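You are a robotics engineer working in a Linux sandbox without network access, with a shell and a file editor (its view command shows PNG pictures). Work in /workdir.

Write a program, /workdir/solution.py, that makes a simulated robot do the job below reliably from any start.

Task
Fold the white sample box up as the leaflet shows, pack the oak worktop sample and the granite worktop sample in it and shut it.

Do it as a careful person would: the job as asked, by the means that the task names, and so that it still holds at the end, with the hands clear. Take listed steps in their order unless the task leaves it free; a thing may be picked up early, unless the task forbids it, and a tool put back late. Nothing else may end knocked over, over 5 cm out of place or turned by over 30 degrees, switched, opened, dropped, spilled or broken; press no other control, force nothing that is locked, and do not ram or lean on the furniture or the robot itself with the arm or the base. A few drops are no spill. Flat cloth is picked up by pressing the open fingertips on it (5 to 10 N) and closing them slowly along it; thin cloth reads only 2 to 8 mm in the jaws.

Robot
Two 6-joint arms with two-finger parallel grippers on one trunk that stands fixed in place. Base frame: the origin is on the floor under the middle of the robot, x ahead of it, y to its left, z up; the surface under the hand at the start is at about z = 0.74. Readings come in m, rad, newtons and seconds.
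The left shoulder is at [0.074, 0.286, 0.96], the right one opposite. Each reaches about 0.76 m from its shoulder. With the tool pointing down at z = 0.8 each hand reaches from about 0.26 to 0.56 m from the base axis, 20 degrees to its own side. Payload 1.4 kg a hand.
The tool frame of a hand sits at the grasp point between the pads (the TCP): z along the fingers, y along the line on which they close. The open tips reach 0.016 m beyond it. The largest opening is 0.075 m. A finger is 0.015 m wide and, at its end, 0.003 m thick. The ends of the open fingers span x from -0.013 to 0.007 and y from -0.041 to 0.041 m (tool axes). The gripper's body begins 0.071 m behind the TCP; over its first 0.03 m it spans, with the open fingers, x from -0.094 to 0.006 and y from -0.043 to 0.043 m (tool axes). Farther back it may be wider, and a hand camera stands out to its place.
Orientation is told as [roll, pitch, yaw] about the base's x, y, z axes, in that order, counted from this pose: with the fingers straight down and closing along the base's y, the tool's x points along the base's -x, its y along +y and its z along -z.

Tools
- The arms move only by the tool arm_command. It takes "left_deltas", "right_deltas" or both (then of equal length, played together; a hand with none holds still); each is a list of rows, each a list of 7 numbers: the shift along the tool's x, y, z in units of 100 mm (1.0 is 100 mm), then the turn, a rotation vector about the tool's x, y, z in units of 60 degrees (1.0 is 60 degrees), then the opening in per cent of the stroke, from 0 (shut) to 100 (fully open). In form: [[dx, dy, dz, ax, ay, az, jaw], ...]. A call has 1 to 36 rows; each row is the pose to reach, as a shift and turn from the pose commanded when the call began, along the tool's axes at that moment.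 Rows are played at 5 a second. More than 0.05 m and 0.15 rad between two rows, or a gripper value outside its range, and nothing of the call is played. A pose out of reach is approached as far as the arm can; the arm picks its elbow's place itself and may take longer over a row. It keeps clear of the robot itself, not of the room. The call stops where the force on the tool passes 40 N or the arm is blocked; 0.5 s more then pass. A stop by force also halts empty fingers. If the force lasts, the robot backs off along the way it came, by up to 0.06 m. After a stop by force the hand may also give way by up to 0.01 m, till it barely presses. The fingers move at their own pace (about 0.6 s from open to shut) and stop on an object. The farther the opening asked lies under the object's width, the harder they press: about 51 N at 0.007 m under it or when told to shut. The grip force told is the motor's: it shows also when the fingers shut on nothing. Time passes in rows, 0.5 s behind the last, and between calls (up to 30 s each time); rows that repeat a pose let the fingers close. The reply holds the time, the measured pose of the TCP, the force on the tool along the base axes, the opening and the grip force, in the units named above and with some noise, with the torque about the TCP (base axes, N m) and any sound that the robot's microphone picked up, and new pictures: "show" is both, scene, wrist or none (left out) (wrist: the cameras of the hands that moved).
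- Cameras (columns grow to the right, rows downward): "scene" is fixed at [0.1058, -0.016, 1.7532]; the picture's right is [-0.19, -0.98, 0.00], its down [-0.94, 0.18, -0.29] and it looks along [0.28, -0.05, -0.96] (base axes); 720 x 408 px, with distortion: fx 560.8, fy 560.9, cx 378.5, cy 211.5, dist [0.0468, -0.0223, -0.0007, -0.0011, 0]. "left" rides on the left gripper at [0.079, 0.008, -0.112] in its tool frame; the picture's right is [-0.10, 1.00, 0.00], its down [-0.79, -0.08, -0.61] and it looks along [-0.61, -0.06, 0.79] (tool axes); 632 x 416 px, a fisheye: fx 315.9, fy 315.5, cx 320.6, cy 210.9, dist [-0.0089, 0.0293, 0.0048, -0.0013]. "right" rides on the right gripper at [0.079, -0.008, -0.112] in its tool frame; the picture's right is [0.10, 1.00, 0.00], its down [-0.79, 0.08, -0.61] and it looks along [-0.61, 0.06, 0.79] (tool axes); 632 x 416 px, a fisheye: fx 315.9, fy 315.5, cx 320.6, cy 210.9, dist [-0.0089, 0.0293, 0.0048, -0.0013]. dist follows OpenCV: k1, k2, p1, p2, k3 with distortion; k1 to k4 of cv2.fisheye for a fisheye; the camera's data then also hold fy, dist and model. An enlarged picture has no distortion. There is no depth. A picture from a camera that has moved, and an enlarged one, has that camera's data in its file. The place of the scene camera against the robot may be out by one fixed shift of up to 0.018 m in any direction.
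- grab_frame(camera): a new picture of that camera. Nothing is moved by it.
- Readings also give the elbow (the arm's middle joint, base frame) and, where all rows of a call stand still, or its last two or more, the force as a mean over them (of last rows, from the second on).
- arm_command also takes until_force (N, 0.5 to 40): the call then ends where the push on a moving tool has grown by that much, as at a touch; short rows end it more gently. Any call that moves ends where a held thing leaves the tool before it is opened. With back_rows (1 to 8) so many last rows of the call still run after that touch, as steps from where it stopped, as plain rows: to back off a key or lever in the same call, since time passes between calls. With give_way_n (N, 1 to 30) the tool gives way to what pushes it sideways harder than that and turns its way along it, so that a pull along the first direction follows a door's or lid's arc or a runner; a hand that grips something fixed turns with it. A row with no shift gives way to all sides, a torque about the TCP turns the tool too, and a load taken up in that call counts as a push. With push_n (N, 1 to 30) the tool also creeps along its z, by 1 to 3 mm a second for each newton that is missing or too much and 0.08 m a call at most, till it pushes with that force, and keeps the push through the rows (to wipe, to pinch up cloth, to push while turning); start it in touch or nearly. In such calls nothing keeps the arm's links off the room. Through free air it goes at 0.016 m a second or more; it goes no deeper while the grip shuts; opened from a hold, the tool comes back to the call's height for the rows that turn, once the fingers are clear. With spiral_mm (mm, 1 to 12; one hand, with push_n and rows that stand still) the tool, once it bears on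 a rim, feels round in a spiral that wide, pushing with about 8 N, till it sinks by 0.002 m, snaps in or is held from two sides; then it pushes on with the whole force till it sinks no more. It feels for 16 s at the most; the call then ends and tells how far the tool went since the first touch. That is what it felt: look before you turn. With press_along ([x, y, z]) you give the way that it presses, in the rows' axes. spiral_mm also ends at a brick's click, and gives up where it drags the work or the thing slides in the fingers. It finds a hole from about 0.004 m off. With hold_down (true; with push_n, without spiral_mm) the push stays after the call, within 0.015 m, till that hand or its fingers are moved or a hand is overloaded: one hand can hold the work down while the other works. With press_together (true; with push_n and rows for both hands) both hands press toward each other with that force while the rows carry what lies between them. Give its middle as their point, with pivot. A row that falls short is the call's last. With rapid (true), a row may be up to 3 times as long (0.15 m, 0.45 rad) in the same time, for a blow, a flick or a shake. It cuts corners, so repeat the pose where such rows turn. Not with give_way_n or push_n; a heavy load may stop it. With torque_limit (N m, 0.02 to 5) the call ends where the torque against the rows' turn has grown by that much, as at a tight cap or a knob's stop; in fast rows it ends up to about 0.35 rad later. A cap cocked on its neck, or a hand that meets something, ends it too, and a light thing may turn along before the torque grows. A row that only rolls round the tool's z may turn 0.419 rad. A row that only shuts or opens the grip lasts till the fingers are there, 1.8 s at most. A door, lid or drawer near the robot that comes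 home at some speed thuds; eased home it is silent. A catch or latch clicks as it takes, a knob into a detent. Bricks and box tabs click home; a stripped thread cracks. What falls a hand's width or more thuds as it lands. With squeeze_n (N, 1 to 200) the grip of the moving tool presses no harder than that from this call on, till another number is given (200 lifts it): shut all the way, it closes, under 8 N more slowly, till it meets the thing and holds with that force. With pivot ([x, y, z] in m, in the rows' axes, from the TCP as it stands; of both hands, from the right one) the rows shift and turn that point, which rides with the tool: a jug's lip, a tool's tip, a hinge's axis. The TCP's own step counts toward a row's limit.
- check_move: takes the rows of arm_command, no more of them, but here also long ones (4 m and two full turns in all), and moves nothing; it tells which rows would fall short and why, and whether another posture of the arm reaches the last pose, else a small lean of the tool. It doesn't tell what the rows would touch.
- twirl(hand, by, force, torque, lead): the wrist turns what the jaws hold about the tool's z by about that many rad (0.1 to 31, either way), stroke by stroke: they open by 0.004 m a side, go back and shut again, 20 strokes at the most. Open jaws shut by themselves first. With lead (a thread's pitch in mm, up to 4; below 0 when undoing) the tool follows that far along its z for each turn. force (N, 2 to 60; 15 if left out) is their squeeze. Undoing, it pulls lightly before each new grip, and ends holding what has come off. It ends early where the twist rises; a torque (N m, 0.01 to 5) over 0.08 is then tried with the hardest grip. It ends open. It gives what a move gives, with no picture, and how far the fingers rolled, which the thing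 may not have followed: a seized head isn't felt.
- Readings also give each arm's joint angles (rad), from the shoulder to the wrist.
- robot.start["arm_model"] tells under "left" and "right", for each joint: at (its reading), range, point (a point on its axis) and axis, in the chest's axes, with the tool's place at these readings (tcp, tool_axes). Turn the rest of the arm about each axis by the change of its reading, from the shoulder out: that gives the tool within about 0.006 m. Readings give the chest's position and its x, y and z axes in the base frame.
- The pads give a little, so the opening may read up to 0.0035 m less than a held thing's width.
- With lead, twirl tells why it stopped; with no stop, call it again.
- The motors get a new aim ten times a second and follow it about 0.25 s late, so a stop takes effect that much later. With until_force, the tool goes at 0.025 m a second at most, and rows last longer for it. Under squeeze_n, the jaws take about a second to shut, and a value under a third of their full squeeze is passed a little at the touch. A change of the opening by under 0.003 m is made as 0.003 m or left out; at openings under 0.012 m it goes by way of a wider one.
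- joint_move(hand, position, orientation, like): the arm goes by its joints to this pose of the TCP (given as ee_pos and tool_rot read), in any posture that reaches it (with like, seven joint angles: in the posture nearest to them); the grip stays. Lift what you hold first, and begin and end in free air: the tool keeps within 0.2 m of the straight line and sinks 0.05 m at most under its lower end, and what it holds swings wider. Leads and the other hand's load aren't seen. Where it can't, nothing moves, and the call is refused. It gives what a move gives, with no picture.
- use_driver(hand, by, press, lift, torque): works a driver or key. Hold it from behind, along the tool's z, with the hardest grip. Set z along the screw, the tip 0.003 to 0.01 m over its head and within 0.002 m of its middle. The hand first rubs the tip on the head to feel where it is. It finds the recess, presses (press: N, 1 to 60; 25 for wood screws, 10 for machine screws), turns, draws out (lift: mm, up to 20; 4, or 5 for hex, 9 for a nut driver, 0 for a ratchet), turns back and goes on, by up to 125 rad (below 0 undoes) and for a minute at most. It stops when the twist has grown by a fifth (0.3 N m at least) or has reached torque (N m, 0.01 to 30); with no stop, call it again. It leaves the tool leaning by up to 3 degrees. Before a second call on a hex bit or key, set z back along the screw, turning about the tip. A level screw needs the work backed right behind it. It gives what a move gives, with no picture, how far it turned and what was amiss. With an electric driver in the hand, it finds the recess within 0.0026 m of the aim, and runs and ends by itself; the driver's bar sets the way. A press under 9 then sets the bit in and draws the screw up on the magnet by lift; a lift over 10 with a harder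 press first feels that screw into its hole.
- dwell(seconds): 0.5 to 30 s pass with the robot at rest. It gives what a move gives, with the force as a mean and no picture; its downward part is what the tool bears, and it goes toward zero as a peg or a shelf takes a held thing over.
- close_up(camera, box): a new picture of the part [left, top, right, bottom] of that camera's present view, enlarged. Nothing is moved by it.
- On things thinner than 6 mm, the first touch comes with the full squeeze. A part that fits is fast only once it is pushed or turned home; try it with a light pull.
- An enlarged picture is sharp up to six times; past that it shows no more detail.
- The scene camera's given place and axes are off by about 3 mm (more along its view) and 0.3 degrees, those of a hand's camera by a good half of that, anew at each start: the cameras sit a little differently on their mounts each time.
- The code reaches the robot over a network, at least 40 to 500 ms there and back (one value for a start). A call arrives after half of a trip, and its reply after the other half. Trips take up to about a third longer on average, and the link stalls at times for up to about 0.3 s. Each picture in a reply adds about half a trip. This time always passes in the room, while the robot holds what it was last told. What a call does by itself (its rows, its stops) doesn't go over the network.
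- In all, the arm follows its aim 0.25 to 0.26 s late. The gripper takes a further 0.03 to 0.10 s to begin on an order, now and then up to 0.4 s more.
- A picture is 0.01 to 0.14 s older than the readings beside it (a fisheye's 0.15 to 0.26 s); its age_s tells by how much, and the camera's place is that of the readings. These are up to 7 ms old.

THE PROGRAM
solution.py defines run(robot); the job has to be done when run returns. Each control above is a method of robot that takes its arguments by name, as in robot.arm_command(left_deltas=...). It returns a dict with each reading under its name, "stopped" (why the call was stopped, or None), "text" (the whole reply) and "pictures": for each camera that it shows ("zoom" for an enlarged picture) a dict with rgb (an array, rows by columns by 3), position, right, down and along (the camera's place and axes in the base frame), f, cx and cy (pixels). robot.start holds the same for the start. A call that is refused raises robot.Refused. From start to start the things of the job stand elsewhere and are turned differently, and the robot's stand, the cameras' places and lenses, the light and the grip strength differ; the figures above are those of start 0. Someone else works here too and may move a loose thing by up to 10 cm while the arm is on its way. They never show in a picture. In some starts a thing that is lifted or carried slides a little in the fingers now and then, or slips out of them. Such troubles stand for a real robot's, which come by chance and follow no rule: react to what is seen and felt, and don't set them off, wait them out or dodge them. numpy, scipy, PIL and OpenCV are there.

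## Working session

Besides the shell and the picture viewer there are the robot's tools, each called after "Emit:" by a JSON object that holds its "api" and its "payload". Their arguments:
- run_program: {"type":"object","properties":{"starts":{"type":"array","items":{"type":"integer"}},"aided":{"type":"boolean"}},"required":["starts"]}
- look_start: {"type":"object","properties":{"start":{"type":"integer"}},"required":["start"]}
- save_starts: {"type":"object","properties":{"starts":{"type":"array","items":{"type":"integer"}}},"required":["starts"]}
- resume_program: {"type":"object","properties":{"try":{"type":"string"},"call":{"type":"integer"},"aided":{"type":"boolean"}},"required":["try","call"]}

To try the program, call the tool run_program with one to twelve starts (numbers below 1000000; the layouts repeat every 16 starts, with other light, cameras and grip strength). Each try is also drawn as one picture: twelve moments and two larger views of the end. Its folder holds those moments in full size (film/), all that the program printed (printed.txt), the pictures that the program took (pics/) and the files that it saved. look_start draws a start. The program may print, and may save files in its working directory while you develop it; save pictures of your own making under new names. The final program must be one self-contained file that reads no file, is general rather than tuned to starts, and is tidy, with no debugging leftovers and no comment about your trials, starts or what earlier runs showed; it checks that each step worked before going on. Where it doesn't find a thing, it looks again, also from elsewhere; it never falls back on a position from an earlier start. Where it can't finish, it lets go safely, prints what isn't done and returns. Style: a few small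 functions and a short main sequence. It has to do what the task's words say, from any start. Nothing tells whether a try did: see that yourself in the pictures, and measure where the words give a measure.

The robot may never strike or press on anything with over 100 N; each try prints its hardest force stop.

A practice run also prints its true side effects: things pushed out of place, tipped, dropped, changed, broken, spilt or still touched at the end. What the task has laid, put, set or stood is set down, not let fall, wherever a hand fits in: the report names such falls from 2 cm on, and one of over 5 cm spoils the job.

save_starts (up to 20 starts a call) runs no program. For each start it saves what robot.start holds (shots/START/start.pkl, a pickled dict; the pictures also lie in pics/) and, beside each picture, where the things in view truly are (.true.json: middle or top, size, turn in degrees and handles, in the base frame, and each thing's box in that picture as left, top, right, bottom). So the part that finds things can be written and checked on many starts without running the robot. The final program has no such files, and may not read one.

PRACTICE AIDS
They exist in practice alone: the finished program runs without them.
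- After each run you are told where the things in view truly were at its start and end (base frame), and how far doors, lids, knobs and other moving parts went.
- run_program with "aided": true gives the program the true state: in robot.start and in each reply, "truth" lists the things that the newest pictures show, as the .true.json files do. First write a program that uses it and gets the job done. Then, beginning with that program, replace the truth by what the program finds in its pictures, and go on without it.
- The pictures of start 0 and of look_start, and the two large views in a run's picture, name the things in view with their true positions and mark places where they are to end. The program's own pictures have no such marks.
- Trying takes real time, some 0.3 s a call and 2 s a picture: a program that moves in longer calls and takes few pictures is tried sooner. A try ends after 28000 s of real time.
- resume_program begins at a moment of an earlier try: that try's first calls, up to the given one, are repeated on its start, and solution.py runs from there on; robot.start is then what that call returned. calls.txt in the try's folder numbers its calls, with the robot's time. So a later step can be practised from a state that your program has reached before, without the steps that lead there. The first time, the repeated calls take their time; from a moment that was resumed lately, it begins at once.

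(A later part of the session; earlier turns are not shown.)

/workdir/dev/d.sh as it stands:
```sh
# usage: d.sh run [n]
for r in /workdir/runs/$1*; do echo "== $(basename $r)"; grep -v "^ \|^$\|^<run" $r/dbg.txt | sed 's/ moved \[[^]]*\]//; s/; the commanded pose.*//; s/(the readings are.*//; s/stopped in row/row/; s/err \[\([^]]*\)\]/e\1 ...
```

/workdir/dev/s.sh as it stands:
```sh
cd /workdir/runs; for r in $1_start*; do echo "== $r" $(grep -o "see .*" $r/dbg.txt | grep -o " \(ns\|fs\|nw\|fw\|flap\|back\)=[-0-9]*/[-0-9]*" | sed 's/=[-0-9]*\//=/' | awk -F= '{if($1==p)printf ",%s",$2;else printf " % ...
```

Emit:
{"api": "run_program", "payload": {"starts": [0,1,2,3,4,8,10,12,14,15], "aided": true}}

```text
start 0: the program ran to its end; ended at 679 s after 195 calls; force stops 1, the hardest at 40 N; side effects: none; picture: runs/132_start0/film.png
truly, at the start (base frame, m): white sample box middle [0.377, -0.12, 0.741], turned 13.0 degrees; oak worktop sample middle [0.419, 0.227, 0.75], turned -45.0 degrees; white sample box inside top [0.376, -0.118, 0.743], turned 13.0 degrees; granite worktop sample middle [0.349, -0.433, 0.75], turned 15.0 degrees; white sample box left lid wing middle [0.233, 0.052, 0.741], turned to 0.0 degrees (shut 90.0, open 0.0); white sample box lid middle [0.332, 0.072, 0.741], turned to 0.0 degrees (shut 90.0, open 0.0); white sample box lid flap middle [0.311, 0.161, 0.741], turned to 0.0 degrees (shut 90.0, open 0.0); white sample box left back ear middle [0.246, -0.047, 0.741], turned to 0.0 degrees (shut 90.0, open 0.0); white sample box back wall middle [0.354, -0.021, 0.741], turned to -0.0 degrees (shut 90.0, open 0.0); white sample box left front ear middle [0.292, -0.245, 0.741], turned to -0.0 degrees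 (shut 90.0, open 0.0); white sample box right lid wing middle [0.429, 0.098, 0.741], turned to 0.0 degrees (shut 90.0, open 0.0); white sample box wall top middle [0.406, -0.246, 0.741], turned to -0.0 degrees (shut 90.0, open 0.0); white sample box front wall middle [0.4, -0.219, 0.741], turned to -0.0 degrees (shut 90.0, open 0.0); white sample box inner wall middle [0.412, -0.272, 0.741], turned to 0.0 degrees (shut 90.0, open 0.0); white sample box left side middle [0.268, -0.145, 0.741], turned to 0.0 degrees (shut 90.0, open 0.0); white sample box right back ear middle [0.462, 0.004, 0.741], turned to 0.0 degrees (shut 90.0, open 0.0)
truly, at the end (base frame, m): white sample box middle [0.244, -0.142, 0.742], turned 4.0 degrees; oak worktop sample middle [0.419, 0.227, 0.75], turned -45.0 degrees; white sample box inside top [0.244, -0.141, 0.743], turned 4.0 degrees; granite worktop sample middle [0.349, -0.433, 0.75], turned 15.0 degrees; white sample box right side middle [0.355, -0.135, 0.742], turned to 0.2 degrees (shut 90.0, open 0.0); white sample box back wall middle [0.238, -0.041, 0.742], turned to -0.0 degrees (shut 90.0, open 0.0); white sample box front wall middle [0.251, -0.243, 0.742], turned to 0.1 degrees (shut 90.0, open 0.0); white sample box left side middle [0.133, -0.15, 0.742], turned to 0.3 degrees (shut 90.0, open 0.0); white sample box wall top middle [0.253, -0.271, 0.742], turned to -0.1 degrees (shut 90.0, open 0.0); white sample box right back ear middle [0.349, -0.035, 0.742], turned to 0.1 degrees (shut 90.0, open 0.0); white sample box right front ear middle [0.362, -0.237, 0.742], turned to 0.5 degrees (shut 90.0, open 0.0); white sample box inner wall middle [0.255, -0.299, 0.742], turned to -0.1 degrees (shut 90.0, open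 0.0); white sample box left front ear middle [0.14, -0.252, 0.742], turned to 0.1 degrees (shut 90.0, open 0.0); white sample box lid middle [0.231, 0.054, 0.742], turned to 0.0 degrees (shut 90.0, open 0.0); white sample box right lid wing middle [0.332, 0.064, 0.742], turned to 0.2 degrees (shut 90.0, open 0.0); white sample box left lid wing middle [0.131, 0.051, 0.741], turned to -0.0 degrees (shut 90.0, open 0.0)
truly, parts that move: white sample box left lid wing turns from 90 (shut) to 0 (open) degrees: 0 at the start, 0 to 0 on the way, -0 at the end; white sample box lid turns from 90 (shut) to 0 (open) degrees: 0 at the start, -0.1 to 0 on the way, 0 at the end; white sample box lid flap turns from 90 (shut) to 0 (open) degrees: 0 at the start, 0 to 0 on the way, 0 at the end; white sample box left back ear turns from 90 (shut) to 0 (open) degrees: 0 at the start, 0 to 0.3 on the way, 0.1 at the end; white sample box back wall turns from 90 (shut) to 0 (open) degrees: -0 at the start, -0 to 0.1 on the way, -0 at the end; white sample box left front ear turns from 90 (shut) to 0 (open) degrees: -0 at the start, -0 to 0.5 on the way, 0.1 at the end; white sample box right lid wing turns from 90 (shut) to 0 (open) degrees: 0 at the start, 0 to 0.2 on the way, 0.2 at the end; white sample box wall top turns from 90 (shut) to 0 (open) degrees: -0 at the start, -0.2 to -0 on the way, -0.1 at the end
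[195] END could not fold the far side up

start 1: the program ran to its end; ended at 2100 s after 577 calls; force stops 0; side effects: none; picture: runs/132_start1/film.png
truly, at the start (base frame, m): white sample box middle [0.524, 0.003, 0.741], turned 29.0 degrees; oak worktop sample middle [0.46, 0.45, 0.75], turned 71.0 degrees; white sample box inside top [0.523, 0.004, 0.743], turned 29.0 degrees; granite worktop sample middle [0.559, -0.318, 0.75], turned 174.0 degrees; white sample box left lid wing middle [0.339, 0.13, 0.741], turned to 0.0 degrees (shut 90.0, open 0.0); white sample box lid flap middle [0.385, 0.256, 0.741], turned to 0.0 degrees (shut 90.0, open 0.0); white sample box lid middle [0.429, 0.176, 0.741], turned to -0.0 degrees (shut 90.0, open 0.0); white sample box left side middle [0.427, -0.051, 0.741], turned to 0.0 degrees (shut 90.0, open 0.0); white sample box left back ear middle [0.378, 0.038, 0.741], turned to 0.0 degrees (shut 90.0, open 0.0); white sample box back wall middle [0.475, 0.092, 0.741], turned to -0.0 degrees (shut 90.0, open 0.0); white sample box left front ear middle [0.476, -0.141, 0.741], turned to -0.0 degrees (shut 90.0, open 0.0); white sample box right lid wing middle [0.516, 0.227, 0.741], turned to 0.0 degrees (shut 90.0, open 0.0); white sample box right back ear middle [0.573, 0.144, 0.741], turned to 0.0 degrees (shut 90.0, open 0.0); white sample box front wall middle [0.573, -0.086, 0.741], turned to -0.0 degrees (shut 90.0, open 0.0); white sample box wall top middle [0.586, -0.11, 0.741], turned to -0.0 degrees (shut 90.0, open 0.0); white sample box inner wall middle [0.599, -0.134, 0.741], turned to -0.0 degrees (shut 90.0, open 0.0)
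truly, at the end (base frame, m): white sample box inside top [0.432, -0.033, 0.743], turned 3.0 degrees; white sample box wall top middle [0.436, -0.108, 0.79], turned to 91.2 degrees (shut 90.0, open 0.0); white sample box front wall middle [0.436, -0.112, 0.766], turned to 89.4 degrees (shut 90.0, open 0.0); white sample box inner wall middle [0.435, -0.105, 0.766], turned to 88.0 degrees (shut 90.0, open 0.0); white sample box left side middle [0.345, -0.04, 0.766], turned to 89.7 degrees (shut 90.0, open 0.0); white sample box left lid wing middle [0.35, -0.035, 0.768], turned to 91.3 degrees (shut 90.0, open 0.0); white sample box back wall middle [0.428, 0.042, 0.766], turned to 87.6 degrees (shut 90.0, open 0.0); white sample box lid middle [0.431, -0.028, 0.787], turned to 95.0 degrees (shut 90.0, open 0.0)
truly, parts that move: white sample box left lid wing turns from 90 (shut) to 0 (open) degrees: 0 at the start, 0 to 93.1 on the way, 91.3 at the end; white sample box lid flap turns from 90 (shut) to 0 (open) degrees: 0 at the start, 0 to 122.2 on the way, 84.6 at the end; white sample box lid turns from 90 (shut) to 0 (open) degrees: -0 at the start, -0.5 to 95.1 on the way, 95 at the end; white sample box left side turns from 90 (shut) to 0 (open) degrees: 0 at the start, 0 to 142 on the way, 89.7 at the end; white sample box left back ear turns from 90 (shut) to 0 (open) degrees: 0 at the start, -20.3 to 160.6 on the way, 89.4 at the end; white sample box back wall turns from 90 (shut) to 0 (open) degrees: -0 at the start, -1.1 to 90.5 on the way, 87.6 at the end; white sample box left front ear turns from 90 (shut) to 0 (open) degrees: -0 at the start, -20.1 to 160.7 on the way, 89.6 at the end; white sample box right lid wing turns from 90 (shut) to 0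 (open) degrees: 0 at the start, 0 to 90.3 on the way, 90 at the end
[576] done

start 2: the program ran to its end; ended at 1149 s after 378 calls; force stops 1, the hardest at 40 N; side effects: none; picture: runs/132_start2/film.png
truly, at the start (base frame, m): white sample box middle [0.482, 0.075, 0.741], turned 16.0 degrees; oak worktop sample middle [0.487, 0.423, 0.75], turned 6.0 degrees; white sample box inside top [0.482, 0.077, 0.743], turned 16.0 degrees; granite worktop sample middle [0.509, -0.257, 0.75], turned 95.0 degrees; white sample box left lid wing middle [0.329, 0.239, 0.741], turned to 0.0 degrees (shut 90.0, open 0.0); white sample box left back ear middle [0.347, 0.141, 0.741], turned to 0.0 degrees (shut 90.0, open 0.0); white sample box lid middle [0.426, 0.265, 0.741], turned to 0.0 degrees (shut 90.0, open 0.0); white sample box back wall middle [0.454, 0.173, 0.741], turned to -0.0 degrees (shut 90.0, open 0.0); white sample box left side middle [0.376, 0.044, 0.741], turned to 0.0 degrees (shut 90.0, open 0.0); white sample box lid flap middle [0.4, 0.352, 0.741], turned to 0.0 degrees (shut 90.0, open 0.0); white sample box right lid wing middle [0.522, 0.296, 0.741], turned to 0.0 degrees (shut 90.0, open 0.0); white sample box right back ear middle [0.56, 0.204, 0.741], turned to 0.0 degrees (shut 90.0, open 0.0); white sample box left front ear middle [0.405, -0.054, 0.741], turned to -0.0 degrees (shut 90.0, open 0.0); white sample box right side middle [0.589, 0.107, 0.741], turned to 0.0 degrees (shut 90.0, open 0.0); white sample box front wall middle [0.511, -0.022, 0.741], turned to -0.0 degrees (shut 90.0, open 0.0); white sample box wall top middle [0.519, -0.048, 0.741], turned to -0.0 degrees (shut 90.0, open 0.0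)
truly, at the end (base frame, m): white sample box middle [0.393, -0.048, 0.742], turned -1.0 degrees; oak worktop sample middle [0.438, 0.459, 0.75], turned -3.0 degrees; white sample box inside top [0.393, -0.047, 0.743], turned -1.0 degrees; granite worktop sample middle [0.462, -0.459, 0.75], turned 87.0 degrees; white sample box left side middle [0.306, -0.047, 0.766], turned to 89.2 degrees (shut 90.0, open 0.0); white sample box wall top middle [0.392, -0.122, 0.791], turned to 89.9 degrees (shut 90.0, open 0.0); white sample box inner wall middle [0.392, -0.118, 0.766], turned to 89.3 degrees (shut 90.0, open 0.0); white sample box front wall middle [0.392, -0.125, 0.766], turned to 89.4 degrees (shut 90.0, open 0.0); white sample box left back ear middle [0.294, 0.05, 0.766], turned to -28.5 degrees (shut 90.0, open 0.0); white sample box right side middle [0.48, -0.05, 0.766], turned to 89.2 degrees (shut 90.0, open 0.0); white sample box back wall middle [0.394, 0.053, 0.742], turned to -0.0 degrees (shut 90.0, open 0.0); white sample box lid flap middle [0.397, 0.24, 0.742], turned to 0.2 degrees (shut 90.0, open 0.0); white sample box left lid wing middle [0.295, 0.153, 0.742], turned to 0.2 degrees (shut 90.0, open 0.0); white sample box right back ear middle [0.488, 0.05, 0.766], turned to -14.1 degrees (shut 90.0, open 0.0); white sample box lid middle [0.396, 0.149, 0.741], turned to 0.0 degrees (shut 90.0, open 0.0); white sample box right lid wing middle [0.496, 0.151, 0.742], turned to 0.3 degrees (shut 90.0, open 0.0)
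truly, parts that move: white sample box left lid wing turns from 90 (shut) to 0 (open) degrees: 0 at the start, 0 to 0.2 on the way, 0.2 at the end; white sample box left back ear turns from 90 (shut) to 0 (open) degrees: 0 at the start, -29 to 0.2 on the way, -28.5 at the end; white sample box lid turns from 90 (shut) to 0 (open) degrees: 0 at the start, -0.2 to 1.9 on the way, 0 at the end; white sample box back wall turns from 90 (shut) to 0 (open) degrees: -0 at the start, -2.4 to 2.7 on the way, -0 at the end; white sample box left side turns from 90 (shut) to 0 (open) degrees: 0 at the start, 0 to 143.3 on the way, 89.2 at the end; white sample box lid flap turns from 90 (shut) to 0 (open) degrees: 0 at the start, -0.1 to 0.2 on the way, 0.2 at the end; white sample box right lid wing turns from 90 (shut) to 0 (open) degrees: 0 at the start, 0 to 0.3 on the way, 0.3 at the end; white sample box right back ear turns from 90 (shut) to 0 (open) degrees: 0 at the start, -14.4 to 0.4 on the way, -14.1 at the end
[378] END could not fold the near front ear in

start 3: the program ran to its end; ended at 956 s after 325 calls; force stops 0; side effects: none; picture: runs/132_start3/film.png
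truly, at the start (base frame, m): white sample box middle [0.449, -0.16, 0.741], turned -8.0 degrees; oak worktop sample middle [0.5, 0.295, 0.75], turned 128.0 degrees; white sample box inside top [0.45, -0.159, 0.743], turned -8.0 degrees; granite worktop sample middle [0.479, -0.438, 0.75], turned 162.0 degrees; white sample box inner wall middle [0.426, -0.315, 0.741], turned to 0.0 degrees (shut 90.0, open 0.0); white sample box left front ear middle [0.325, -0.245, 0.741], turned to -0.0 degrees (shut 90.0, open 0.0); short pine block middle [0.55, 0.68, 0.91], turned -5.0 degrees; white sample box wall top middle [0.431, -0.288, 0.741], turned to -0.0 degrees (shut 90.0, open 0.0); white sample box front wall middle [0.435, -0.26, 0.741], turned to -0.0 degrees (shut 90.0, open 0.0); white sample box lid flap middle [0.492, 0.125, 0.741], turned to 0.0 degrees (shut 90.0, open 0.0); white sample box left lid wing middle [0.379, 0.053, 0.741], turned to 0.0 degrees (shut 90.0, open 0.0); white sample box left side middle [0.339, -0.144, 0.741], turned to 0.0 degrees (shut 90.0, open 0.0)
truly, at the end (base frame, m): white sample box middle [0.393, -0.036, 0.742], turned 0.0 degrees; oak worktop sample middle [0.421, 0.373, 0.75], turned 90.0 degrees; white sample box inside top [0.393, -0.034, 0.743], turned 0.0 degrees; granite worktop sample middle [0.479, -0.438, 0.75], turned 162.0 degrees; white sample box wall top middle [0.394, -0.109, 0.791], turned to 90.3 degrees (shut 90.0, open 0.0); white sample box front wall middle [0.394, -0.113, 0.766], turned to 89.4 degrees (shut 90.0, open 0.0); white sample box inner wall middle [0.394, -0.105, 0.766], turned to 88.9 degrees (shut 90.0, open 0.0); white sample box left side middle [0.307, -0.036, 0.766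], turned to 89.2 degrees (shut 90.0, open 0.0); white sample box right side middle [0.48, -0.035, 0.766], turned to 89.2 degrees (shut 90.0, open 0.0); white sample box left back ear middle [0.297, 0.063, 0.766], turned to -19.3 degrees (shut 90.0, open 0.0); white sample box back wall middle [0.393, 0.066, 0.742], turned to -0.4 degrees (shut 90.0, open 0.0); white sample box lid flap middle [0.391, 0.253, 0.742], turned to 0.2 degrees (shut 90.0, open 0.0); white sample box right back ear middle [0.487, 0.065, 0.766], turned to -14.9 degrees (shut 90.0, open 0.0); white sample box left lid wing middle [0.291, 0.164, 0.742], turned to 0.2 degrees (shut 90.0, open 0.0); white sample box lid middle [0.392, 0.162, 0.741], turned to 0.3 degrees (shut 90.0, open 0.0); white sample box right lid wing middle [0.493, 0.165, 0.742], turned to 0.2 degrees (shut 90.0, open 0.0)
truly, parts that move: white sample box inner wall turns from 90 (shut) to 0 (open) degrees: 0 at the start, 0 to 109.1 on the way, 88.9 at the end; white sample box left front ear turns from 90 (shut) to 0 (open) degrees: -0 at the start, -19.3 to 160.5 on the way, 89.6 at the end; white sample box wall top turns from 90 (shut) to 0 (open) degrees: -0 at the start, -0.1 to 98.3 on the way, 90.3 at the end; white sample box front wall turns from 90 (shut) to 0 (open) degrees: -0 at the start, -0 to 90.6 on the way, 89.4 at the end; white sample box lid flap turns from 90 (shut) to 0 (open) degrees: 0 at the start, 0 to 0.2 on the way, 0.2 at the end; white sample box left lid wing turns from 90 (shut) to 0 (open) degrees: 0 at the start, 0 to 0.2 on the way, 0.2 at the end; white sample box left side turns from 90 (shut) to 0 (open) degrees: 0 at the start, 0 to 142.3 on the way, 89.2 at the end; white sample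 box right front ear turns from 90 (shut) to 0 (open) degrees: -0 at the start, -14.9 to 157.1 on the way, 89.6 at the end
[325] END could not raise the front wall

start 4: the program ran to its end; ended at 1993 s after 605 calls; force stops 3, the hardest at 40 N; side effects: none; picture: runs/132_start4/film.png
truly, at the start (base frame, m): white sample box middle [0.323, -0.006, 0.741], turned 24.0 degrees; oak worktop sample middle [0.346, 0.401, 0.75], turned -22.0 degrees; white sample box inside top [0.323, -0.004, 0.743], turned 24.0 degrees; granite worktop sample middle [0.312, -0.41, 0.75], turned 91.0 degrees; short pine block middle [0.45, 0.78, 0.91], turned -5.0 degrees; white sample box lid flap middle [0.205, 0.257, 0.741], turned to 0.0 degrees (shut 90.0, open 0.0); white sample box right lid wing middle [0.333, 0.218, 0.741], turned to 0.0 degrees (shut 90.0, open 0.0); white sample box lid middle [0.242, 0.174, 0.741], turned to -0.0 degrees (shut 90.0, open 0.0); white sample box inner wall middle [0.388, -0.149, 0.741], turned to -0.0 degrees (shut 90.0, open 0.0); white sample box left front ear middle [0.264, -0.145, 0.741], turned to -0.0 degrees (shut 90.0, open 0.0); white sample box right back ear middle [0.383, 0.132, 0.741], turned to 0.0 degrees (shut 90.0, open 0.0); caliper slider middle [0.422, 0.944, 0.888], slid to 0.06 (shut 0.0, open 0.105); white sample box wall top middle [0.376, -0.124, 0.741], turned to -0.0 degrees (shut 90.0, open 0.0)
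truly, at the end (base frame, m): white sample box middle [0.353, -0.077, 0.741], turned 27.0 degrees; oak worktop sample middle [0.315, -0.088, 0.753], turned -63.0 degrees; white sample box lid flap middle [0.327, -0.025, 0.935], turned to 7.6 degrees (shut 90.0, open 0.0); white sample box lid middle [0.314, 0.001, 0.848], turned to 55.3 degrees (shut 90.0, open 0.0); white sample box left lid wing middle [0.248, -0.053, 0.846], turned to 87.8 degrees (shut 90.0, open 0.0); white sample box back wall middle [0.312, 0.005, 0.761], turned to 51.4 degrees (shut 90.0, open 0.0); white sample box left back ear middle [0.266, -0.037, 0.766], turned to 86.9 degrees (shut 90.0, open 0.0); white sample box left side middle [0.275, -0.116, 0.766], turned to 89.6 degrees (shut 90.0, open 0.0); white sample box wall top middle [0.386, -0.142, 0.791], turned to 90.4 degrees (shut 90.0, open 0.0); white sample box inner wall middle [0.384, -0.139, 0.766], turned to 88.8 degrees (shut 90.0, open 0.0); white sample box front wall middle [0.387, -0.145, 0.766], turned to 89.4 degrees (shut 90.0, open 0.0); white sample box left front ear middle [0.334, -0.168, 0.766], turned to 89.6 degrees (shut 90.0, open 0.0); leaflet middle [0.64, 0.07, 0.873], turned -90.0 degrees
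truly, parts that move: white sample box lid flap turns from 90 (shut) to 0 (open) degrees: 0 at the start, -32.8 to 127.7 on the way, 7.6 at the end; white sample box right lid wing turns from 90 (shut) to 0 (open) degrees: 0 at the start, 0 to 90.3 on the way, 88 at the end; white sample box lid turns from 90 (shut) to 0 (open) degrees: -0 at the start, -0.7 to 92.9 on the way, 55.3 at the end; white sample box inner wall turns from 90 (shut) to 0 (open) degrees: -0 at the start, -0 to 109.1 on the way, 88.8 at the end; white sample box left front ear turns from 90 (shut) to 0 (open) degrees: -0 at the start, -20 to 160.3 on the way, 89.6 at the end; white sample box right back ear turns from 90 (shut) to 0 (open) degrees: 0 at the start, -13.8 to 150.7 on the way, 86.6 at the end; caliper slider slides from 0 (shut) to 105 (open) mm: 60 at the start, 60 to 60 on the way, 60 at the end; white sample box wall top turns from 90 (shut) to 0 (open) degrees: -0 at the start, -0 to 98.2 on the way, 90.4 at the end
[605] END the box was lost from sight

start 8: the program ran to its end; ended at 1708 s after 536 calls; force stops 0; side effects: none; picture: runs/132_start8/film.png
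truly, at the start (base frame, m): white sample box middle [0.435, -0.031, 0.741], turned 4.0 degrees; oak worktop sample middle [0.518, 0.355, 0.75], turned 154.0 degrees; white sample box inside top [0.435, -0.03, 0.743], turned 4.0 degrees; granite worktop sample middle [0.533, -0.407, 0.75], turned 36.0 degrees; white sample box left lid wing middle [0.321, 0.162, 0.741], turned to 0.0 degrees (shut 90.0, open 0.0); white sample box left front ear middle [0.331, -0.141, 0.741], turned to -0.0 degrees (shut 90.0, open 0.0); white sample box lid middle [0.421, 0.165, 0.741], turned to 0.0 degrees (shut 90.0, open 0.0); white sample box lid flap middle [0.415, 0.257, 0.741], turned to 0.0 degrees (shut 90.0, open 0.0); white sample box inner wall middle [0.446, -0.188, 0.741], turned to 0.0 degrees (shut 90.0, open 0.0); white sample box wall top middle [0.444, -0.16, 0.741], turned to -0.0 degrees (shut 90.0, open 0.0); white sample box left back ear middle [0.317, 0.061, 0.741], turned to 0.0 degrees (shut 90.0, open 0.0); white sample box back wall middle [0.428, 0.07, 0.741], turned to -0.0 degrees (shut 90.0, open 0.0); white sample box front wall middle [0.442, -0.132, 0.741], turned to -0.0 degrees (shut 90.0, open 0.0); white sample box left side middle [0.324, -0.039, 0.741], turned to 0.0 degrees (shut 90.0, open 0.0); white sample box right lid wing middle [0.521, 0.176, 0.741], turned to 0.0 degrees (shut 90.0, open 0.0); white sample box right back ear middle [0.539, 0.077, 0.741], turned to 0.0 degrees (shut 90.0, open 0.0)
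truly, at the end (base frame, m): white sample box inside top [0.396, -0.032, 0.743], turned 4.0 degrees; white sample box wall top middle [0.4, -0.107, 0.79], turned to 92.8 degrees (shut 90.0, open 0.0); white sample box front wall middle [0.401, -0.111, 0.766], turned to 89.4 degrees (shut 90.0, open 0.0); white sample box inner wall middle [0.4, -0.103, 0.766], turned to 86.4 degrees (shut 90.0, open 0.0); white sample box left side middle [0.309, -0.039, 0.766], turned to 89.7 degrees (shut 90.0, open 0.0); white sample box left lid wing middle [0.313, -0.034, 0.768], turned to 88.8 degrees (shut 90.0, open 0.0); white sample box back wall middle [0.391, 0.044, 0.766], turned to 87.6 degrees (shut 90.0, open 0.0); white sample box lid middle [0.395, -0.027, 0.787], turned to 95.1 degrees (shut 90.0, open 0.0); white sample box right side middle [0.482, -0.028, 0.766], turned to 89.7 degrees (shut 90.0, open 0.0)
truly, parts that move: white sample box left lid wing turns from 90 (shut) to 0 (open) degrees: 0 at the start, 0 to 91.1 on the way, 88.8 at the end; white sample box left front ear turns from 90 (shut) to 0 (open) degrees: -0 at the start, -20.8 to 160.1 on the way, 89.6 at the end; white sample box lid turns from 90 (shut) to 0 (open) degrees: 0 at the start, -0.6 to 95.1 on the way, 95.1 at the end; white sample box lid flap turns from 90 (shut) to 0 (open) degrees: 0 at the start, 0 to 122.2 on the way, 84.6 at the end; white sample box inner wall turns from 90 (shut) to 0 (open) degrees: 0 at the start, 0 to 106.9 on the way, 86.4 at the end; white sample box wall top turns from 90 (shut) to 0 (open) degrees: -0 at the start, -0 to 98 on the way, 92.8 at the end; white sample box left back ear turns from 90 (shut) to 0 (open) degrees: 0 at the start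, -21 to 160.4 on the way, 89.4 at the end; white sample box back wall turns from 90 (shut) to 0 (open) degrees: -0 at the start, -1.8 to 90.5 on the way, 87.6 at the end
[535] done

start 10: the program ran to its end; ended at 1764 s after 546 calls; force stops 0; side effects: none; picture: runs/132_start10/film.png
truly, at the start (base frame, m): white sample box middle [0.489, -0.177, 0.741], turned -5.0 degrees; oak worktop sample middle [0.524, 0.298, 0.75], turned -67.0 degrees; white sample box inside top [0.489, -0.175, 0.743], turned -5.0 degrees; granite worktop sample middle [0.505, -0.484, 0.75], turned 158.0 degrees; short pine block middle [0.55, 0.68, 0.91], turned -5.0 degrees; white sample box inner wall middle [0.475, -0.333, 0.741], turned to 0.0 degrees (shut 90.0, open 0.0); white sample box left front ear middle [0.369, -0.269, 0.741], turned to -0.0 degrees (shut 90.0, open 0.0); white sample box wall top middle [0.478, -0.306, 0.741], turned to -0.0 degrees (shut 90.0, open 0.0); white sample box lid flap middle [0.514, 0.111, 0.741], turned to 0.0 degrees (shut 90.0, open 0.0); white sample box front wall middle [0.48, -0.278, 0.741], turned to -0.0 degrees (shut 90.0, open 0.0)
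truly, at the end (base frame, m): white sample box inside top [0.393, -0.031, 0.743], turned 4.0 degrees; white sample box wall top middle [0.399, -0.106, 0.79], turned to 91.3 degrees (shut 90.0, open 0.0); white sample box front wall middle [0.399, -0.109, 0.766], turned to 89.4 degrees (shut 90.0, open 0.0); white sample box inner wall middle [0.398, -0.102, 0.766], turned to 87.9 degrees (shut 90.0, open 0.0); white sample box lid flap middle [0.398, -0.097, 0.764], turned to 84.6 degrees (shut 90.0, open 0.0); white sample box left side middle [0.307, -0.039, 0.766], turned to 89.7 degrees (shut 90.0, open 0.0); white sample box left lid wing middle [0.311, -0.034, 0.768], turned to 88.9 degrees (shut 90.0, open 0.0); white sample box back wall middle [0.387, 0.045, 0.766], turned to 87.6 degrees (shut 90.0, open 0.0); white sample box lid middle [0.393, -0.025, 0.787], turned to 95.1 degrees (shut 90.0, open 0.0); short pine block middle [0.55, 0.68, 0.91], turned -5.0 degrees; white sample box right side middle [0.479, -0.026, 0.766], turned to 89.7 degrees (shut 90.0, open 0.0)
truly, parts that move: white sample box inner wall turns from 90 (shut) to 0 (open) degrees: 0 at the start, 0 to 108.5 on the way, 87.9 at the end; white sample box left front ear turns from 90 (shut) to 0 (open) degrees: -0 at the start, -21.7 to 160.7 on the way, 89.6 at the end; white sample box wall top turns from 90 (shut) to 0 (open) degrees: -0 at the start, -0 to 98.3 on the way, 91.3 at the end; white sample box lid flap turns from 90 (shut) to 0 (open) degrees: 0 at the start, 0 to 123.3 on the way, 84.6 at the end; white sample box front wall turns from 90 (shut) to 0 (open) degrees: -0 at the start, -0 to 90.6 on the way, 89.4 at the end; white sample box left side turns from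 90 (shut) to 0 (open) degrees: 0 at the start, 0 to 142.5 on the way, 89.7 at the end; white sample box left back ear turns from 90 (shut) to 0 (open) degrees: 0 at the start, -21.9 to 160.6 on the way, 89.4 at the end; white sample box right front ear turns from 90 (shut) to 0 (open) degrees: -0 at the start, -17.6 to 156.8 on the way, 89.6 at the end
[545] done

start 12: the program ran to its end; ended at 1778 s after 567 calls; force stops 2, the hardest at 40 N; side effects: none; picture: runs/132_start12/film.png
truly, at the start (base frame, m): white sample box middle [0.372, -0.007, 0.741], turned 157.0 degrees; oak worktop sample middle [0.372, 0.215, 0.75], turned -11.0 degrees; white sample box inside top [0.371, -0.009, 0.743], turned 157.0 degrees; granite worktop sample middle [0.293, -0.443, 0.75], turned 84.0 degrees; white sample box lid middle [0.296, -0.19, 0.741], turned to 0.0 degrees (shut 90.0, open 0.0); white sample box right front ear middle [0.309, 0.13, 0.741], turned to -0.0 degrees (shut 90.0, open 0.0); white sample box left lid wing middle [0.388, -0.231, 0.741], turned to 0.0 degrees (shut 90.0, open 0.0); white sample box right side middle [0.269, 0.035, 0.741], turned to 0.0 degrees (shut 90.0, open 0.0); white sample box lid flap middle [0.261, -0.274, 0.741], turned to 0.0 degrees (shut 90.0, open 0.0); white sample box front wall middle [0.411, 0.086, 0.741], turned to -0.0 degrees (shut 90.0, open 0.0); white sample box wall top middle [0.422, 0.112, 0.741], turned to -0.0 degrees (shut 90.0, open 0.0); white sample box back wall middle [0.333, -0.101, 0.741], turned to -0.0 degrees (shut 90.0, open 0.0); white sample box inner wall middle [0.432, 0.137, 0.741], turned to 0.0 degrees (shut 90.0, open 0.0); white sample box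 left back ear middle [0.436, -0.143, 0.741], turned to 0.0 degrees (shut 90.0, open 0.0); white sample box right lid wing middle [0.202, -0.154, 0.741], turned to 0.0 degrees (shut 90.0, open 0.0); white sample box right back ear middle [0.231, -0.058, 0.741], turned to 0.0 degrees (shut 90.0, open 0.0)
truly, at the end (base frame, m): white sample box inside top [0.376, 0.026, 0.743], turned 175.0 degrees; white sample box wall top middle [0.382, 0.101, 0.791], turned to 90.2 degrees (shut 90.0, open 0.0); white sample box front wall middle [0.382, 0.104, 0.766], turned to 89.4 degrees (shut 90.0, open 0.0); white sample box inner wall middle [0.381, 0.097, 0.766], turned to 89.0 degrees (shut 90.0, open 0.0); white sample box lid flap middle [0.381, 0.092, 0.764], turned to 84.6 degrees (shut 90.0, open 0.0); white sample box back wall middle [0.37, -0.05, 0.766], turned to 87.6 degrees (shut 90.0, open 0.0); short pine block middle [0.5, 0.68, 0.91], turned -5.0 degrees; white sample box right side middle [0.289, 0.034, 0.766], turned to 89.7 degrees (shut 90.0, open 0.0); white sample box right lid wing middle [0.294, 0.029, 0.768], turned to 90.2 degrees (shut 90.0, open 0.0); white sample box lid middle [0.375, 0.02, 0.787], turned to 95.1 degrees (shut 90.0, open 0.0); white sample box left side middle [0.462, 0.02, 0.766], turned to 89.7 degrees (shut 90.0, open 0.0); leaflet middle [0.647, -0.157, 0.873], turned -95.0 degrees
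truly, parts that move: white sample box lid turns from 90 (shut) to 0 (open) degrees: 0 at the start, -0.5 to 95.1 on the way, 95.1 at the end; white sample box right front ear turns from 90 (shut) to 0 (open) degrees: -0 at the start, -18.1 to 160.7 on the way, 89.6 at the end; white sample box left lid wing turns from 90 (shut) to 0 (open) degrees: 0 at the start, 0 to 89.1 on the way, 88.3 at the end; white sample box right side turns from 90 (shut) to 0 (open) degrees: 0 at the start, 0 to 141.4 on the way, 89.7 at the end; white sample box lid flap turns from 90 (shut) to 0 (open) degrees: 0 at the start, 0 to 120.3 on the way, 84.6 at the end; white sample box front wall turns from 90 (shut) to 0 (open) degrees: -0 at the start, -0.1 to 90.7 on the way, 89.4 at the end; white sample box wall top turns from 90 (shut) to 0 (open) degrees: -0 at the start, -0.1 to 98.3 on the way, 90.2 at the end; white sample box back wall turns from 90 (shut) to 0 (open) degrees: -0 at the start, -1.5 to 90.5 on the way, 87.6 at the end
[566] done

start 14: the program ran to its end; ended at 1582 s after 477 calls; force stops 0; side effects: none; picture: runs/132_start14/film.png
truly, at the start (base frame, m): white sample box middle [0.458, 0.014, 0.741], turned 32.0 degrees; oak worktop sample middle [0.394, 0.396, 0.75], turned 167.0 degrees; white sample box inside top [0.457, 0.016, 0.743], turned 32.0 degrees; granite worktop sample middle [0.455, -0.303, 0.75], turned -41.0 degrees; white sample box left lid wing middle [0.267, 0.132, 0.741], turned to 0.0 degrees (shut 90.0, open 0.0); white sample box lid middle [0.354, 0.182, 0.741], turned to -0.0 degrees (shut 90.0, open 0.0); white sample box left back ear middle [0.31, 0.042, 0.741], turned to 0.0 degrees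 (shut 90.0, open 0.0); white sample box back wall middle [0.404, 0.1, 0.741], turned to -0.0 degrees (shut 90.0, open 0.0); white sample box left side middle [0.363, -0.044, 0.741], turned to 0.0 degrees (shut 90.0, open 0.0); white sample box left front ear middle [0.417, -0.131, 0.741], turned to -0.0 degrees (shut 90.0, open 0.0); white sample box lid flap middle [0.306, 0.26, 0.741], turned to 0.0 degrees (shut 90.0, open 0.0); white sample box right lid wing middle [0.438, 0.238, 0.741], turned to 0.0 degrees (shut 90.0, open 0.0); white sample box right back ear middle [0.499, 0.158, 0.741], turned to 0.0 degrees (shut 90.0, open 0.0); white sample box front wall middle [0.511, -0.072, 0.741], turned to -0.0 degrees (shut 90.0, open 0.0); white sample box wall top middle [0.525, -0.096, 0.741], turned to -0.0 degrees (shut 90.0, open 0.0); white sample box inner wall middle [0.54, -0.119, 0.741], turned to -0.0 degrees (shut 90.0, open 0.0)
truly, at the end (base frame, m): white sample box inside top [0.402, -0.041, 0.743], turned 3.0 degrees; white sample box wall top middle [0.406, -0.116, 0.79], turned to 91.5 degrees (shut 90.0, open 0.0); white sample box front wall middle [0.406, -0.12, 0.766], turned to 89.4 degrees (shut 90.0, open 0.0); white sample box inner wall middle [0.406, -0.113, 0.766], turned to 87.6 degrees (shut 90.0, open 0.0); white sample box left side middle [0.315, -0.048, 0.766], turned to 89.7 degrees (shut 90.0, open 0.0); white sample box left lid wing middle [0.321, -0.043, 0.768], turned to 93.4 degrees (shut 90.0, open 0.0); white sample box lid middle [0.401, -0.036, 0.787], turned to 95.0 degrees (shut 90.0, open 0.0); white sample box back wall middle [0.397, 0.035, 0.766], turned to 87.6 degrees (shut 90.0, open 0.0); white sample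 box right side middle [0.488, -0.038, 0.766], turned to 89.7 degrees (shut 90.0, open 0.0)
truly, parts that move: white sample box left lid wing turns from 90 (shut) to 0 (open) degrees: 0 at the start, 0 to 94.2 on the way, 93.4 at the end; white sample box lid turns from 90 (shut) to 0 (open) degrees: -0 at the start, -0.6 to 95.1 on the way, 95 at the end; white sample box left back ear turns from 90 (shut) to 0 (open) degrees: 0 at the start, -22.4 to 161.1 on the way, 89.4 at the end; white sample box back wall turns from 90 (shut) to 0 (open) degrees: -0 at the start, -1.1 to 90.5 on the way, 87.6 at the end; white sample box left side turns from 90 (shut) to 0 (open) degrees: 0 at the start, 0 to 142.6 on the way, 89.7 at the end; white sample box left front ear turns from 90 (shut) to 0 (open) degrees: -0 at the start, -22.1 to 160.5 on the way, 89.6 at the end; white sample box lid flap turns from 90 (shut) to 0 (open) degrees: 0 at the start, 0 to 127 on the way, 84.6 at the end; white sample box right lid wing turns from 90 (shut) to 0 (open) degrees: 0 at the start, 0 to 90.7 on the way, 89.5 at the end
[476] done

start 15: the program ran to its end; ended at 2081 s after 658 calls; force stops 0; side effects: none; picture: runs/132_start15/film.png
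truly, at the start (base frame, m): white sample box middle [0.437, -0.079, 0.741], turned 35.0 degrees; oak worktop sample middle [0.639, 0.2, 0.75], turned 90.0 degrees; white sample box inside top [0.436, -0.077, 0.743], turned 35.0 degrees; granite worktop sample middle [0.379, -0.385, 0.75], turned -175.0 degrees; white sample box left side middle [0.346, -0.142, 0.741], turned to 0.0 degrees (shut 90.0, open 0.0); short pine block middle [0.55, 0.68, 0.91], turned -5.0 degrees; white sample box left back ear middle [0.289, -0.059, 0.741], turned to 0.0 degrees (shut 90.0, open 0.0); white sample box left front ear middle [0.405, -0.226, 0.741], turned to -0.0 degrees (shut 90.0, open 0.0); white sample box back wall middle [0.379, 0.004, 0.741], turned to -0.0 degrees (shut 90.0, open 0.0); white sample box front wall middle [0.495, -0.162, 0.741], turned to -0.0 degrees (shut 90.0, open 0.0); white sample box left lid wing middle [0.24, 0.028, 0.741], turned to 0.0 degrees (shut 90.0, open 0.0); white sample box wall top middle [0.511, -0.185, 0.741], turned to -0.0 degrees (shut 90.0, open 0.0); white sample box inner wall middle [0.527, -0.207, 0.741], turned to -0.0 degrees (shut 90.0, open 0.0); white sample box lid middle [0.325, 0.083, 0.741], turned to -0.0 degrees (shut 90.0, open 0.0); white sample box lid flap middle [0.272, 0.158, 0.741], turned to 0.0 degrees (shut 90.0, open 0.0); white sample box right lid wing middle [0.405, 0.143, 0.741], turned to 0.0 degrees (shut 90.0, open 0.0)
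truly, at the end (base frame, m): white sample box middle [0.397, -0.03, 0.741], turned 5.0 degrees; oak worktop sample middle [0.597, 0.243, 0.75], turned 90.0 degrees; white sample box inside top [0.396, -0.028, 0.743], turned 5.0 degrees; granite worktop sample middle [0.467, -0.411, 0.75], turned 180.0 degrees; white sample box lid flap middle [0.375, 0.201, 0.874], turned to 54.4 degrees (shut 90.0, open 0.0); white sample box right lid wing middle [0.464, 0.143, 0.829], turned to 86.9 degrees (shut 90.0, open 0.0); white sample box lid middle [0.381, 0.144, 0.812], turned to 0.2 degrees (shut 90.0, open 0.0); white sample box left lid wing middle [0.299, 0.128, 0.829], turned to 88.3 degrees (shut 90.0, open 0.0); white sample box right back ear middle [0.449, 0.05, 0.766], turned to 87.0 degrees (shut 90.0, open 0.0); white sample box back wall middle [0.388, 0.066, 0.756], turned to 35.6 degrees (shut 90.0, open 0.0); white sample box left front ear middle [0.346, -0.108, 0.766], turned to 89.6 degrees (shut 90.0, open 0.0); white sample box wall top middle [0.403, -0.103, 0.791], turned to 88.9 degrees (shut 90.0, open 0.0); white sample box front wall middle [0.404, -0.107, 0.766], turned to 89.4 degrees (shut 90.0, open 0.0); white sample box inner wall middle [0.403, -0.1, 0.766], turned to 90.2 degrees (shut 90.0, open 0.0); white sample box left back ear middle [0.331, 0.038, 0.766], turned to 88.0 degrees (shut 90.0, open 0.0); short pine block middle [0.55, 0.68, 0.91], turned -5.0 degrees
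truly, parts that move: white sample box left side turns from 90 (shut) to 0 (open) degrees: 0 at the start, 0 to 141.9 on the way, 89.1 at the end; white sample box left back ear turns from 90 (shut) to 0 (open) degrees: 0 at the start, -19 to 160.7 on the way, 88 at the end; white sample box left front ear turns from 90 (shut) to 0 (open) degrees: -0 at the start, -18.8 to 160.4 on the way, 89.6 at the end; white sample box back wall turns from 90 (shut) to 0 (open) degrees: -0 at the start, -1.2 to 90.5 on the way, 35.6 at the end; white sample box front wall turns from 90 (shut) to 0 (open) degrees: -0 at the start, -0.2 to 90.6 on the way, 89.4 at the end; white sample box left lid wing turns from 90 (shut) to 0 (open) degrees: 0 at the start, 0 to 92.7 on the way, 88.3 at the end; white sample box wall top turns from 90 (shut) to 0 (open) degrees: -0 at the start, -0 to 98.3 on the way, 88.9 at the end; white sample box inner wall turns from 90 (shut) to 0 (open) degrees: -0 at the start, -0 to 109.6 on the way, 90.2 at the end
[658] END could not pack the oak sample
```

```bash
cd /workdir; sh dev/s.sh 132 7
```

```text
== 132_start0 fs=0,0,0,0,0,0,0,0,0,0,0,0,0,0
[98] !! fold the far side up: row 6 (right hand):  40 N 
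[167] !! fold the far side up: no way to reach it
[195] !! END could not fold the far side up
[195] real 620
== 132_start1 ns=19,33,48,84,89 fs=0,0,0,0,3,4,10,27,44,61,83,87 nw=0,22,29,39,73,88,93 fw=25,48,90 flap=15,34,51,57 back=18,36,88 flap=85
[576] !! done
[577] real 1670
== 132_start10 ns=6,19,27,30,42,57,84,89 fs=2,11,27,42,53,84,88 nw=26,44,84,91 fw=0,4,22,39,61,88 flap=22,43,53,57 back=0 flap=57 back=17,36 flap=57,57 back=88 flap=85
[467] !! lift the lid: the box is not as it was
[545] !! done
[546] real 1513
== 132_start12 fs=8,24,36,51,82,87 ns=19,27,40,53,84,88,81,79 nw=22,34,54,86,92 fw=27,49,89 flap=28,43,56 back=18,36,88 flap=85
[240] !! raise the front wall: row 10 (left hand):  40 N 
[566] !! done
[567] real 1528
== 132_start14 ns=19,29,43,58,84,89 fs=11,27,43,55,83,87 nw=23,36,56,86,90,94 fw=27,52,91 flap=28,48,56 back=18,50,34,35 nw=94 back=88 flap=85
[476] !! done
[477] real 1369
== 132_start15 ns=18,32,48,84,88 fs=2,3,4,16,29,42,81,86 nw=0,0,4,28,50,87,93 fw=0,2,20,43,88 flap=24,42,55 back=18,36 flap=54,54,54,54,54,54
[489] !! pack the oak sample: the hand could not be brought over the sample
[658] !! END could not pack the oak sample
[658] real 1746
== 132_start2 ns=17,30,40,56,84,90 fs=0,0,0,6,22,35,49,81,87
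[314] !! fold the near front ear in: the fingers missed the card
[378] !! END could not fold the near front ear in
[378] real 1065
== 132_start3 ns=17,30,41,58,84,89 fs=9,24,35,49,83,88
[94] !! move the oak sample aside: the sample is not in the fingers
[269] !! raise the front wall: the fingers missed the card
[284] !! raise the front wall: the box is not as it was
[300] !! raise the front wall: the fingers missed the card
[315] !! raise the front wall: the box is not as it was
[325] !! END could not raise the front wall
[325] real 900
== 132_start4 fs=6,21,34,50,57,83,87 ns=18,29,45,59,84,89,81,81 nw=4,23,38,58,85,91 fw=4,22,46,90 flap=23,45,55 back=18,49,34,50 flap=71
[240] !! raise the front wall: row 10 (right hand):  40 N 
[274] !! raise the front wall: row 9 (right hand):  40 N 
[605] !! END the box was lost from sight
[605] real 1663
== 132_start8 ns=20,33,46,84,89 fs=10,28,43,84,88 nw=26,44,84,91 fw=6,11,34,81,91 flap=24,39,56 back=17,35 flap=55 fw=91 back=88 flap=85
[478] !! pack the oak sample: the sample is not in the fingers
[535] !! done
[536] real 1532
```

```bash
cd /workdir; sh dev/d.sh 132_start0 40 150 | head -30; grep -n "click\|see front\|see.*inner" runs/132_start[23]/dbg.txt | cut -c1-200 | head -20
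```

```text
== 132_start0
[42] survey e-22.5 -2. -0.2 0.1880000000000001 (np.float64(0.5200000000000005), np.float64(-0.20399999999999952), np.float64(0.23200000000000087))
[44] oak none [0.419, 0.227, 0.75]
[44] granite none [0.349, -0.433, 0.75]
[47] oak none [0.419, 0.227, 0.75]
[47] granite [ 332. -432. 15.] e-17. 1. 0
[50] oak none [0.419, 0.227, 0.75]
[53] oak none [0.419, 0.227, 0.75]
[56] oak [400. 228. 135.] e-19. 1. 0
[66] see fs=0/0 e-21.5 -2.5 -0.2 0.99 0.96
[75] see fs=1/0 e-20.8 -3.7 -0.3 1.00 0.93
[84] see fs=0/0 e-21.3 -2.6 -0.1 0.99 0.89
[93] see fs=0/0 e-21.8 -2.2 -0.4 0.99 0.88
[98] STOP row 6 (right hand): the force on the tool passed its limit at 40 N (the reading ['move', 'play', 'play']
[98] !! fold the far side up: row 6 (right hand): the force on the tool passed its limit at 40 N 
[103] swing
[105] see fs=0/0 e-21.1 -1.7 -0.4 0.99 0.89
[114] see fs=0/0 e-22.5 -2.1 -0.6 0.99 0.87
[123] see fs=0/0 e-22.6 -2.2 -0.1 0.99 0.82
[132] see fs=0/0 e-22.4 -2.8 -0.5 1.00 0.77
[141] see fs=-0/0 e-21.6 -2.2 -0.1 0.82 0.59
[150] see fs=-0/0 e-22. -2. -0.4 0.88 0.60
[159] see fs=-1/0 e-21.1 -3.1 -0.7 0.77 0.44
[167] !! fold the far side up: no way to reach it; looking again
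[171] see fs=-0/0 e-21.5 -2.6 -0.8 0.92 0.62
[179] !! fold the far side up: no way to reach it; looking again
[183] see fs=-0/0 e-21.7 -2.8 -0.8 0.94 0.62
[191] !! fold the far side up: no way to reach it; looking again
[195] see fs=-0/0 e-21.5 -2.6 -0.8 0.92 0.62
[195] !! END could not fold the far side up
runs/132_start2/dbg.txt:38:[278] see front=44/44 top=47/47 moved [-3.3  2.   0.2] err [ 6.6 16.2] 2.8 0.91 0.82
runs/132_start2/dbg.txt:41:[294] ['heard: click, click']
runs/132_start2/dbg.txt:42:[303] see front=85/89* top=56/90* inner=68/89* moved [-2.6  1.8 -0.2] err [ 6.4 15.9] 3.4 0.97 0.78
runs/132_start2/dbg.txt:43:[306] see top=56/90* inner=68/89* nfe=5/90* ffe=83/90* moved [0.  0.4 0. ] err [ 6.4 16.3] 3.4 0.91 0.77
runs/132_start2/dbg.txt:46:[324] see top=56/90* inner=68/89* nfe=4/90* ffe=82/90* moved [-3.1 -0.6  0.2] err [ 6.7 16.1] 3.4 0.92 0.79
runs/132_start2/dbg.txt:49:[342] see top=56/90* inner=69/89* nfe=6/90* ffe=81/90* moved [-3.5  0.3 -0. ] err [ 6.5 16.2] 3.4 0.93 0.80
runs/132_start2/dbg.txt:51:[360] see top=56/90* inner=69/89* nfe=5/90* ffe=81/90* moved [-2.  -0.1 -0.1] err [ 6.3 16.3] 3.3 0.92 0.79
runs/132_start2/dbg.txt:54:[378] see top=57/90* inner=70/89* nfe=6/90* ffe=81/90* moved [-3.2 -0.2 -0. ] err [ 6.3 16. ] 3.3 0.93 0.78
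runs/132_start3/dbg.txt:27:[235] see front=44/44 top=45/45 moved [ 2.7 -2.8  0.2] err [-4.3 -2.3] 0.3 0.89 0.81
runs/132_start3/dbg.txt:30:[252] ['heard: click, click']
runs/132_start3/dbg.txt:31:[260] see front=85/89* top=11/90* inner=0/89* moved [ 3.7 -0.4  0. ] err [-4.3 -1.2] 0.5 0.84 0.79
runs/132_start3/dbg.txt:32:[263] see top=10/90* inner=-1/89* nfe=86/90 ffe=97/90* moved [-0.1  0.  -0. ] err [-4.4 -1.2] 0.4 0.84 0.79
runs/132_start3/dbg.txt:34:[279] see front=41/89* top=18/90* inner=4/89* ffe=99/90* moved [ 3.1 -4.3  0.1] err [-3.6 -2.5] 0.5 0.74 0.79
runs/132_start3/dbg.txt:37:[294] see front=37/89* top=19/90* inner=4/89* ffe=100/90* moved [ 0.4  0.3 -0.2] err [-3.9 -1.8] 0.5 0.74 0.79
runs/132_start3/dbg.txt:39:[310] see front=41/89* top=9/90* inner=4/89* ffe=100/90* moved [ 0.5  2.6 -0. ] err [-4.2 -1.9] 0.5 0.74 0.81
runs/132_start3/dbg.txt:42:[325] see front=39/89* top=14/90* inner=4/89* ffe=100/90* moved [ 1.2 -0.5 -0. ] err [-3.8 -2.2] 0.5 0.74 0.80
```

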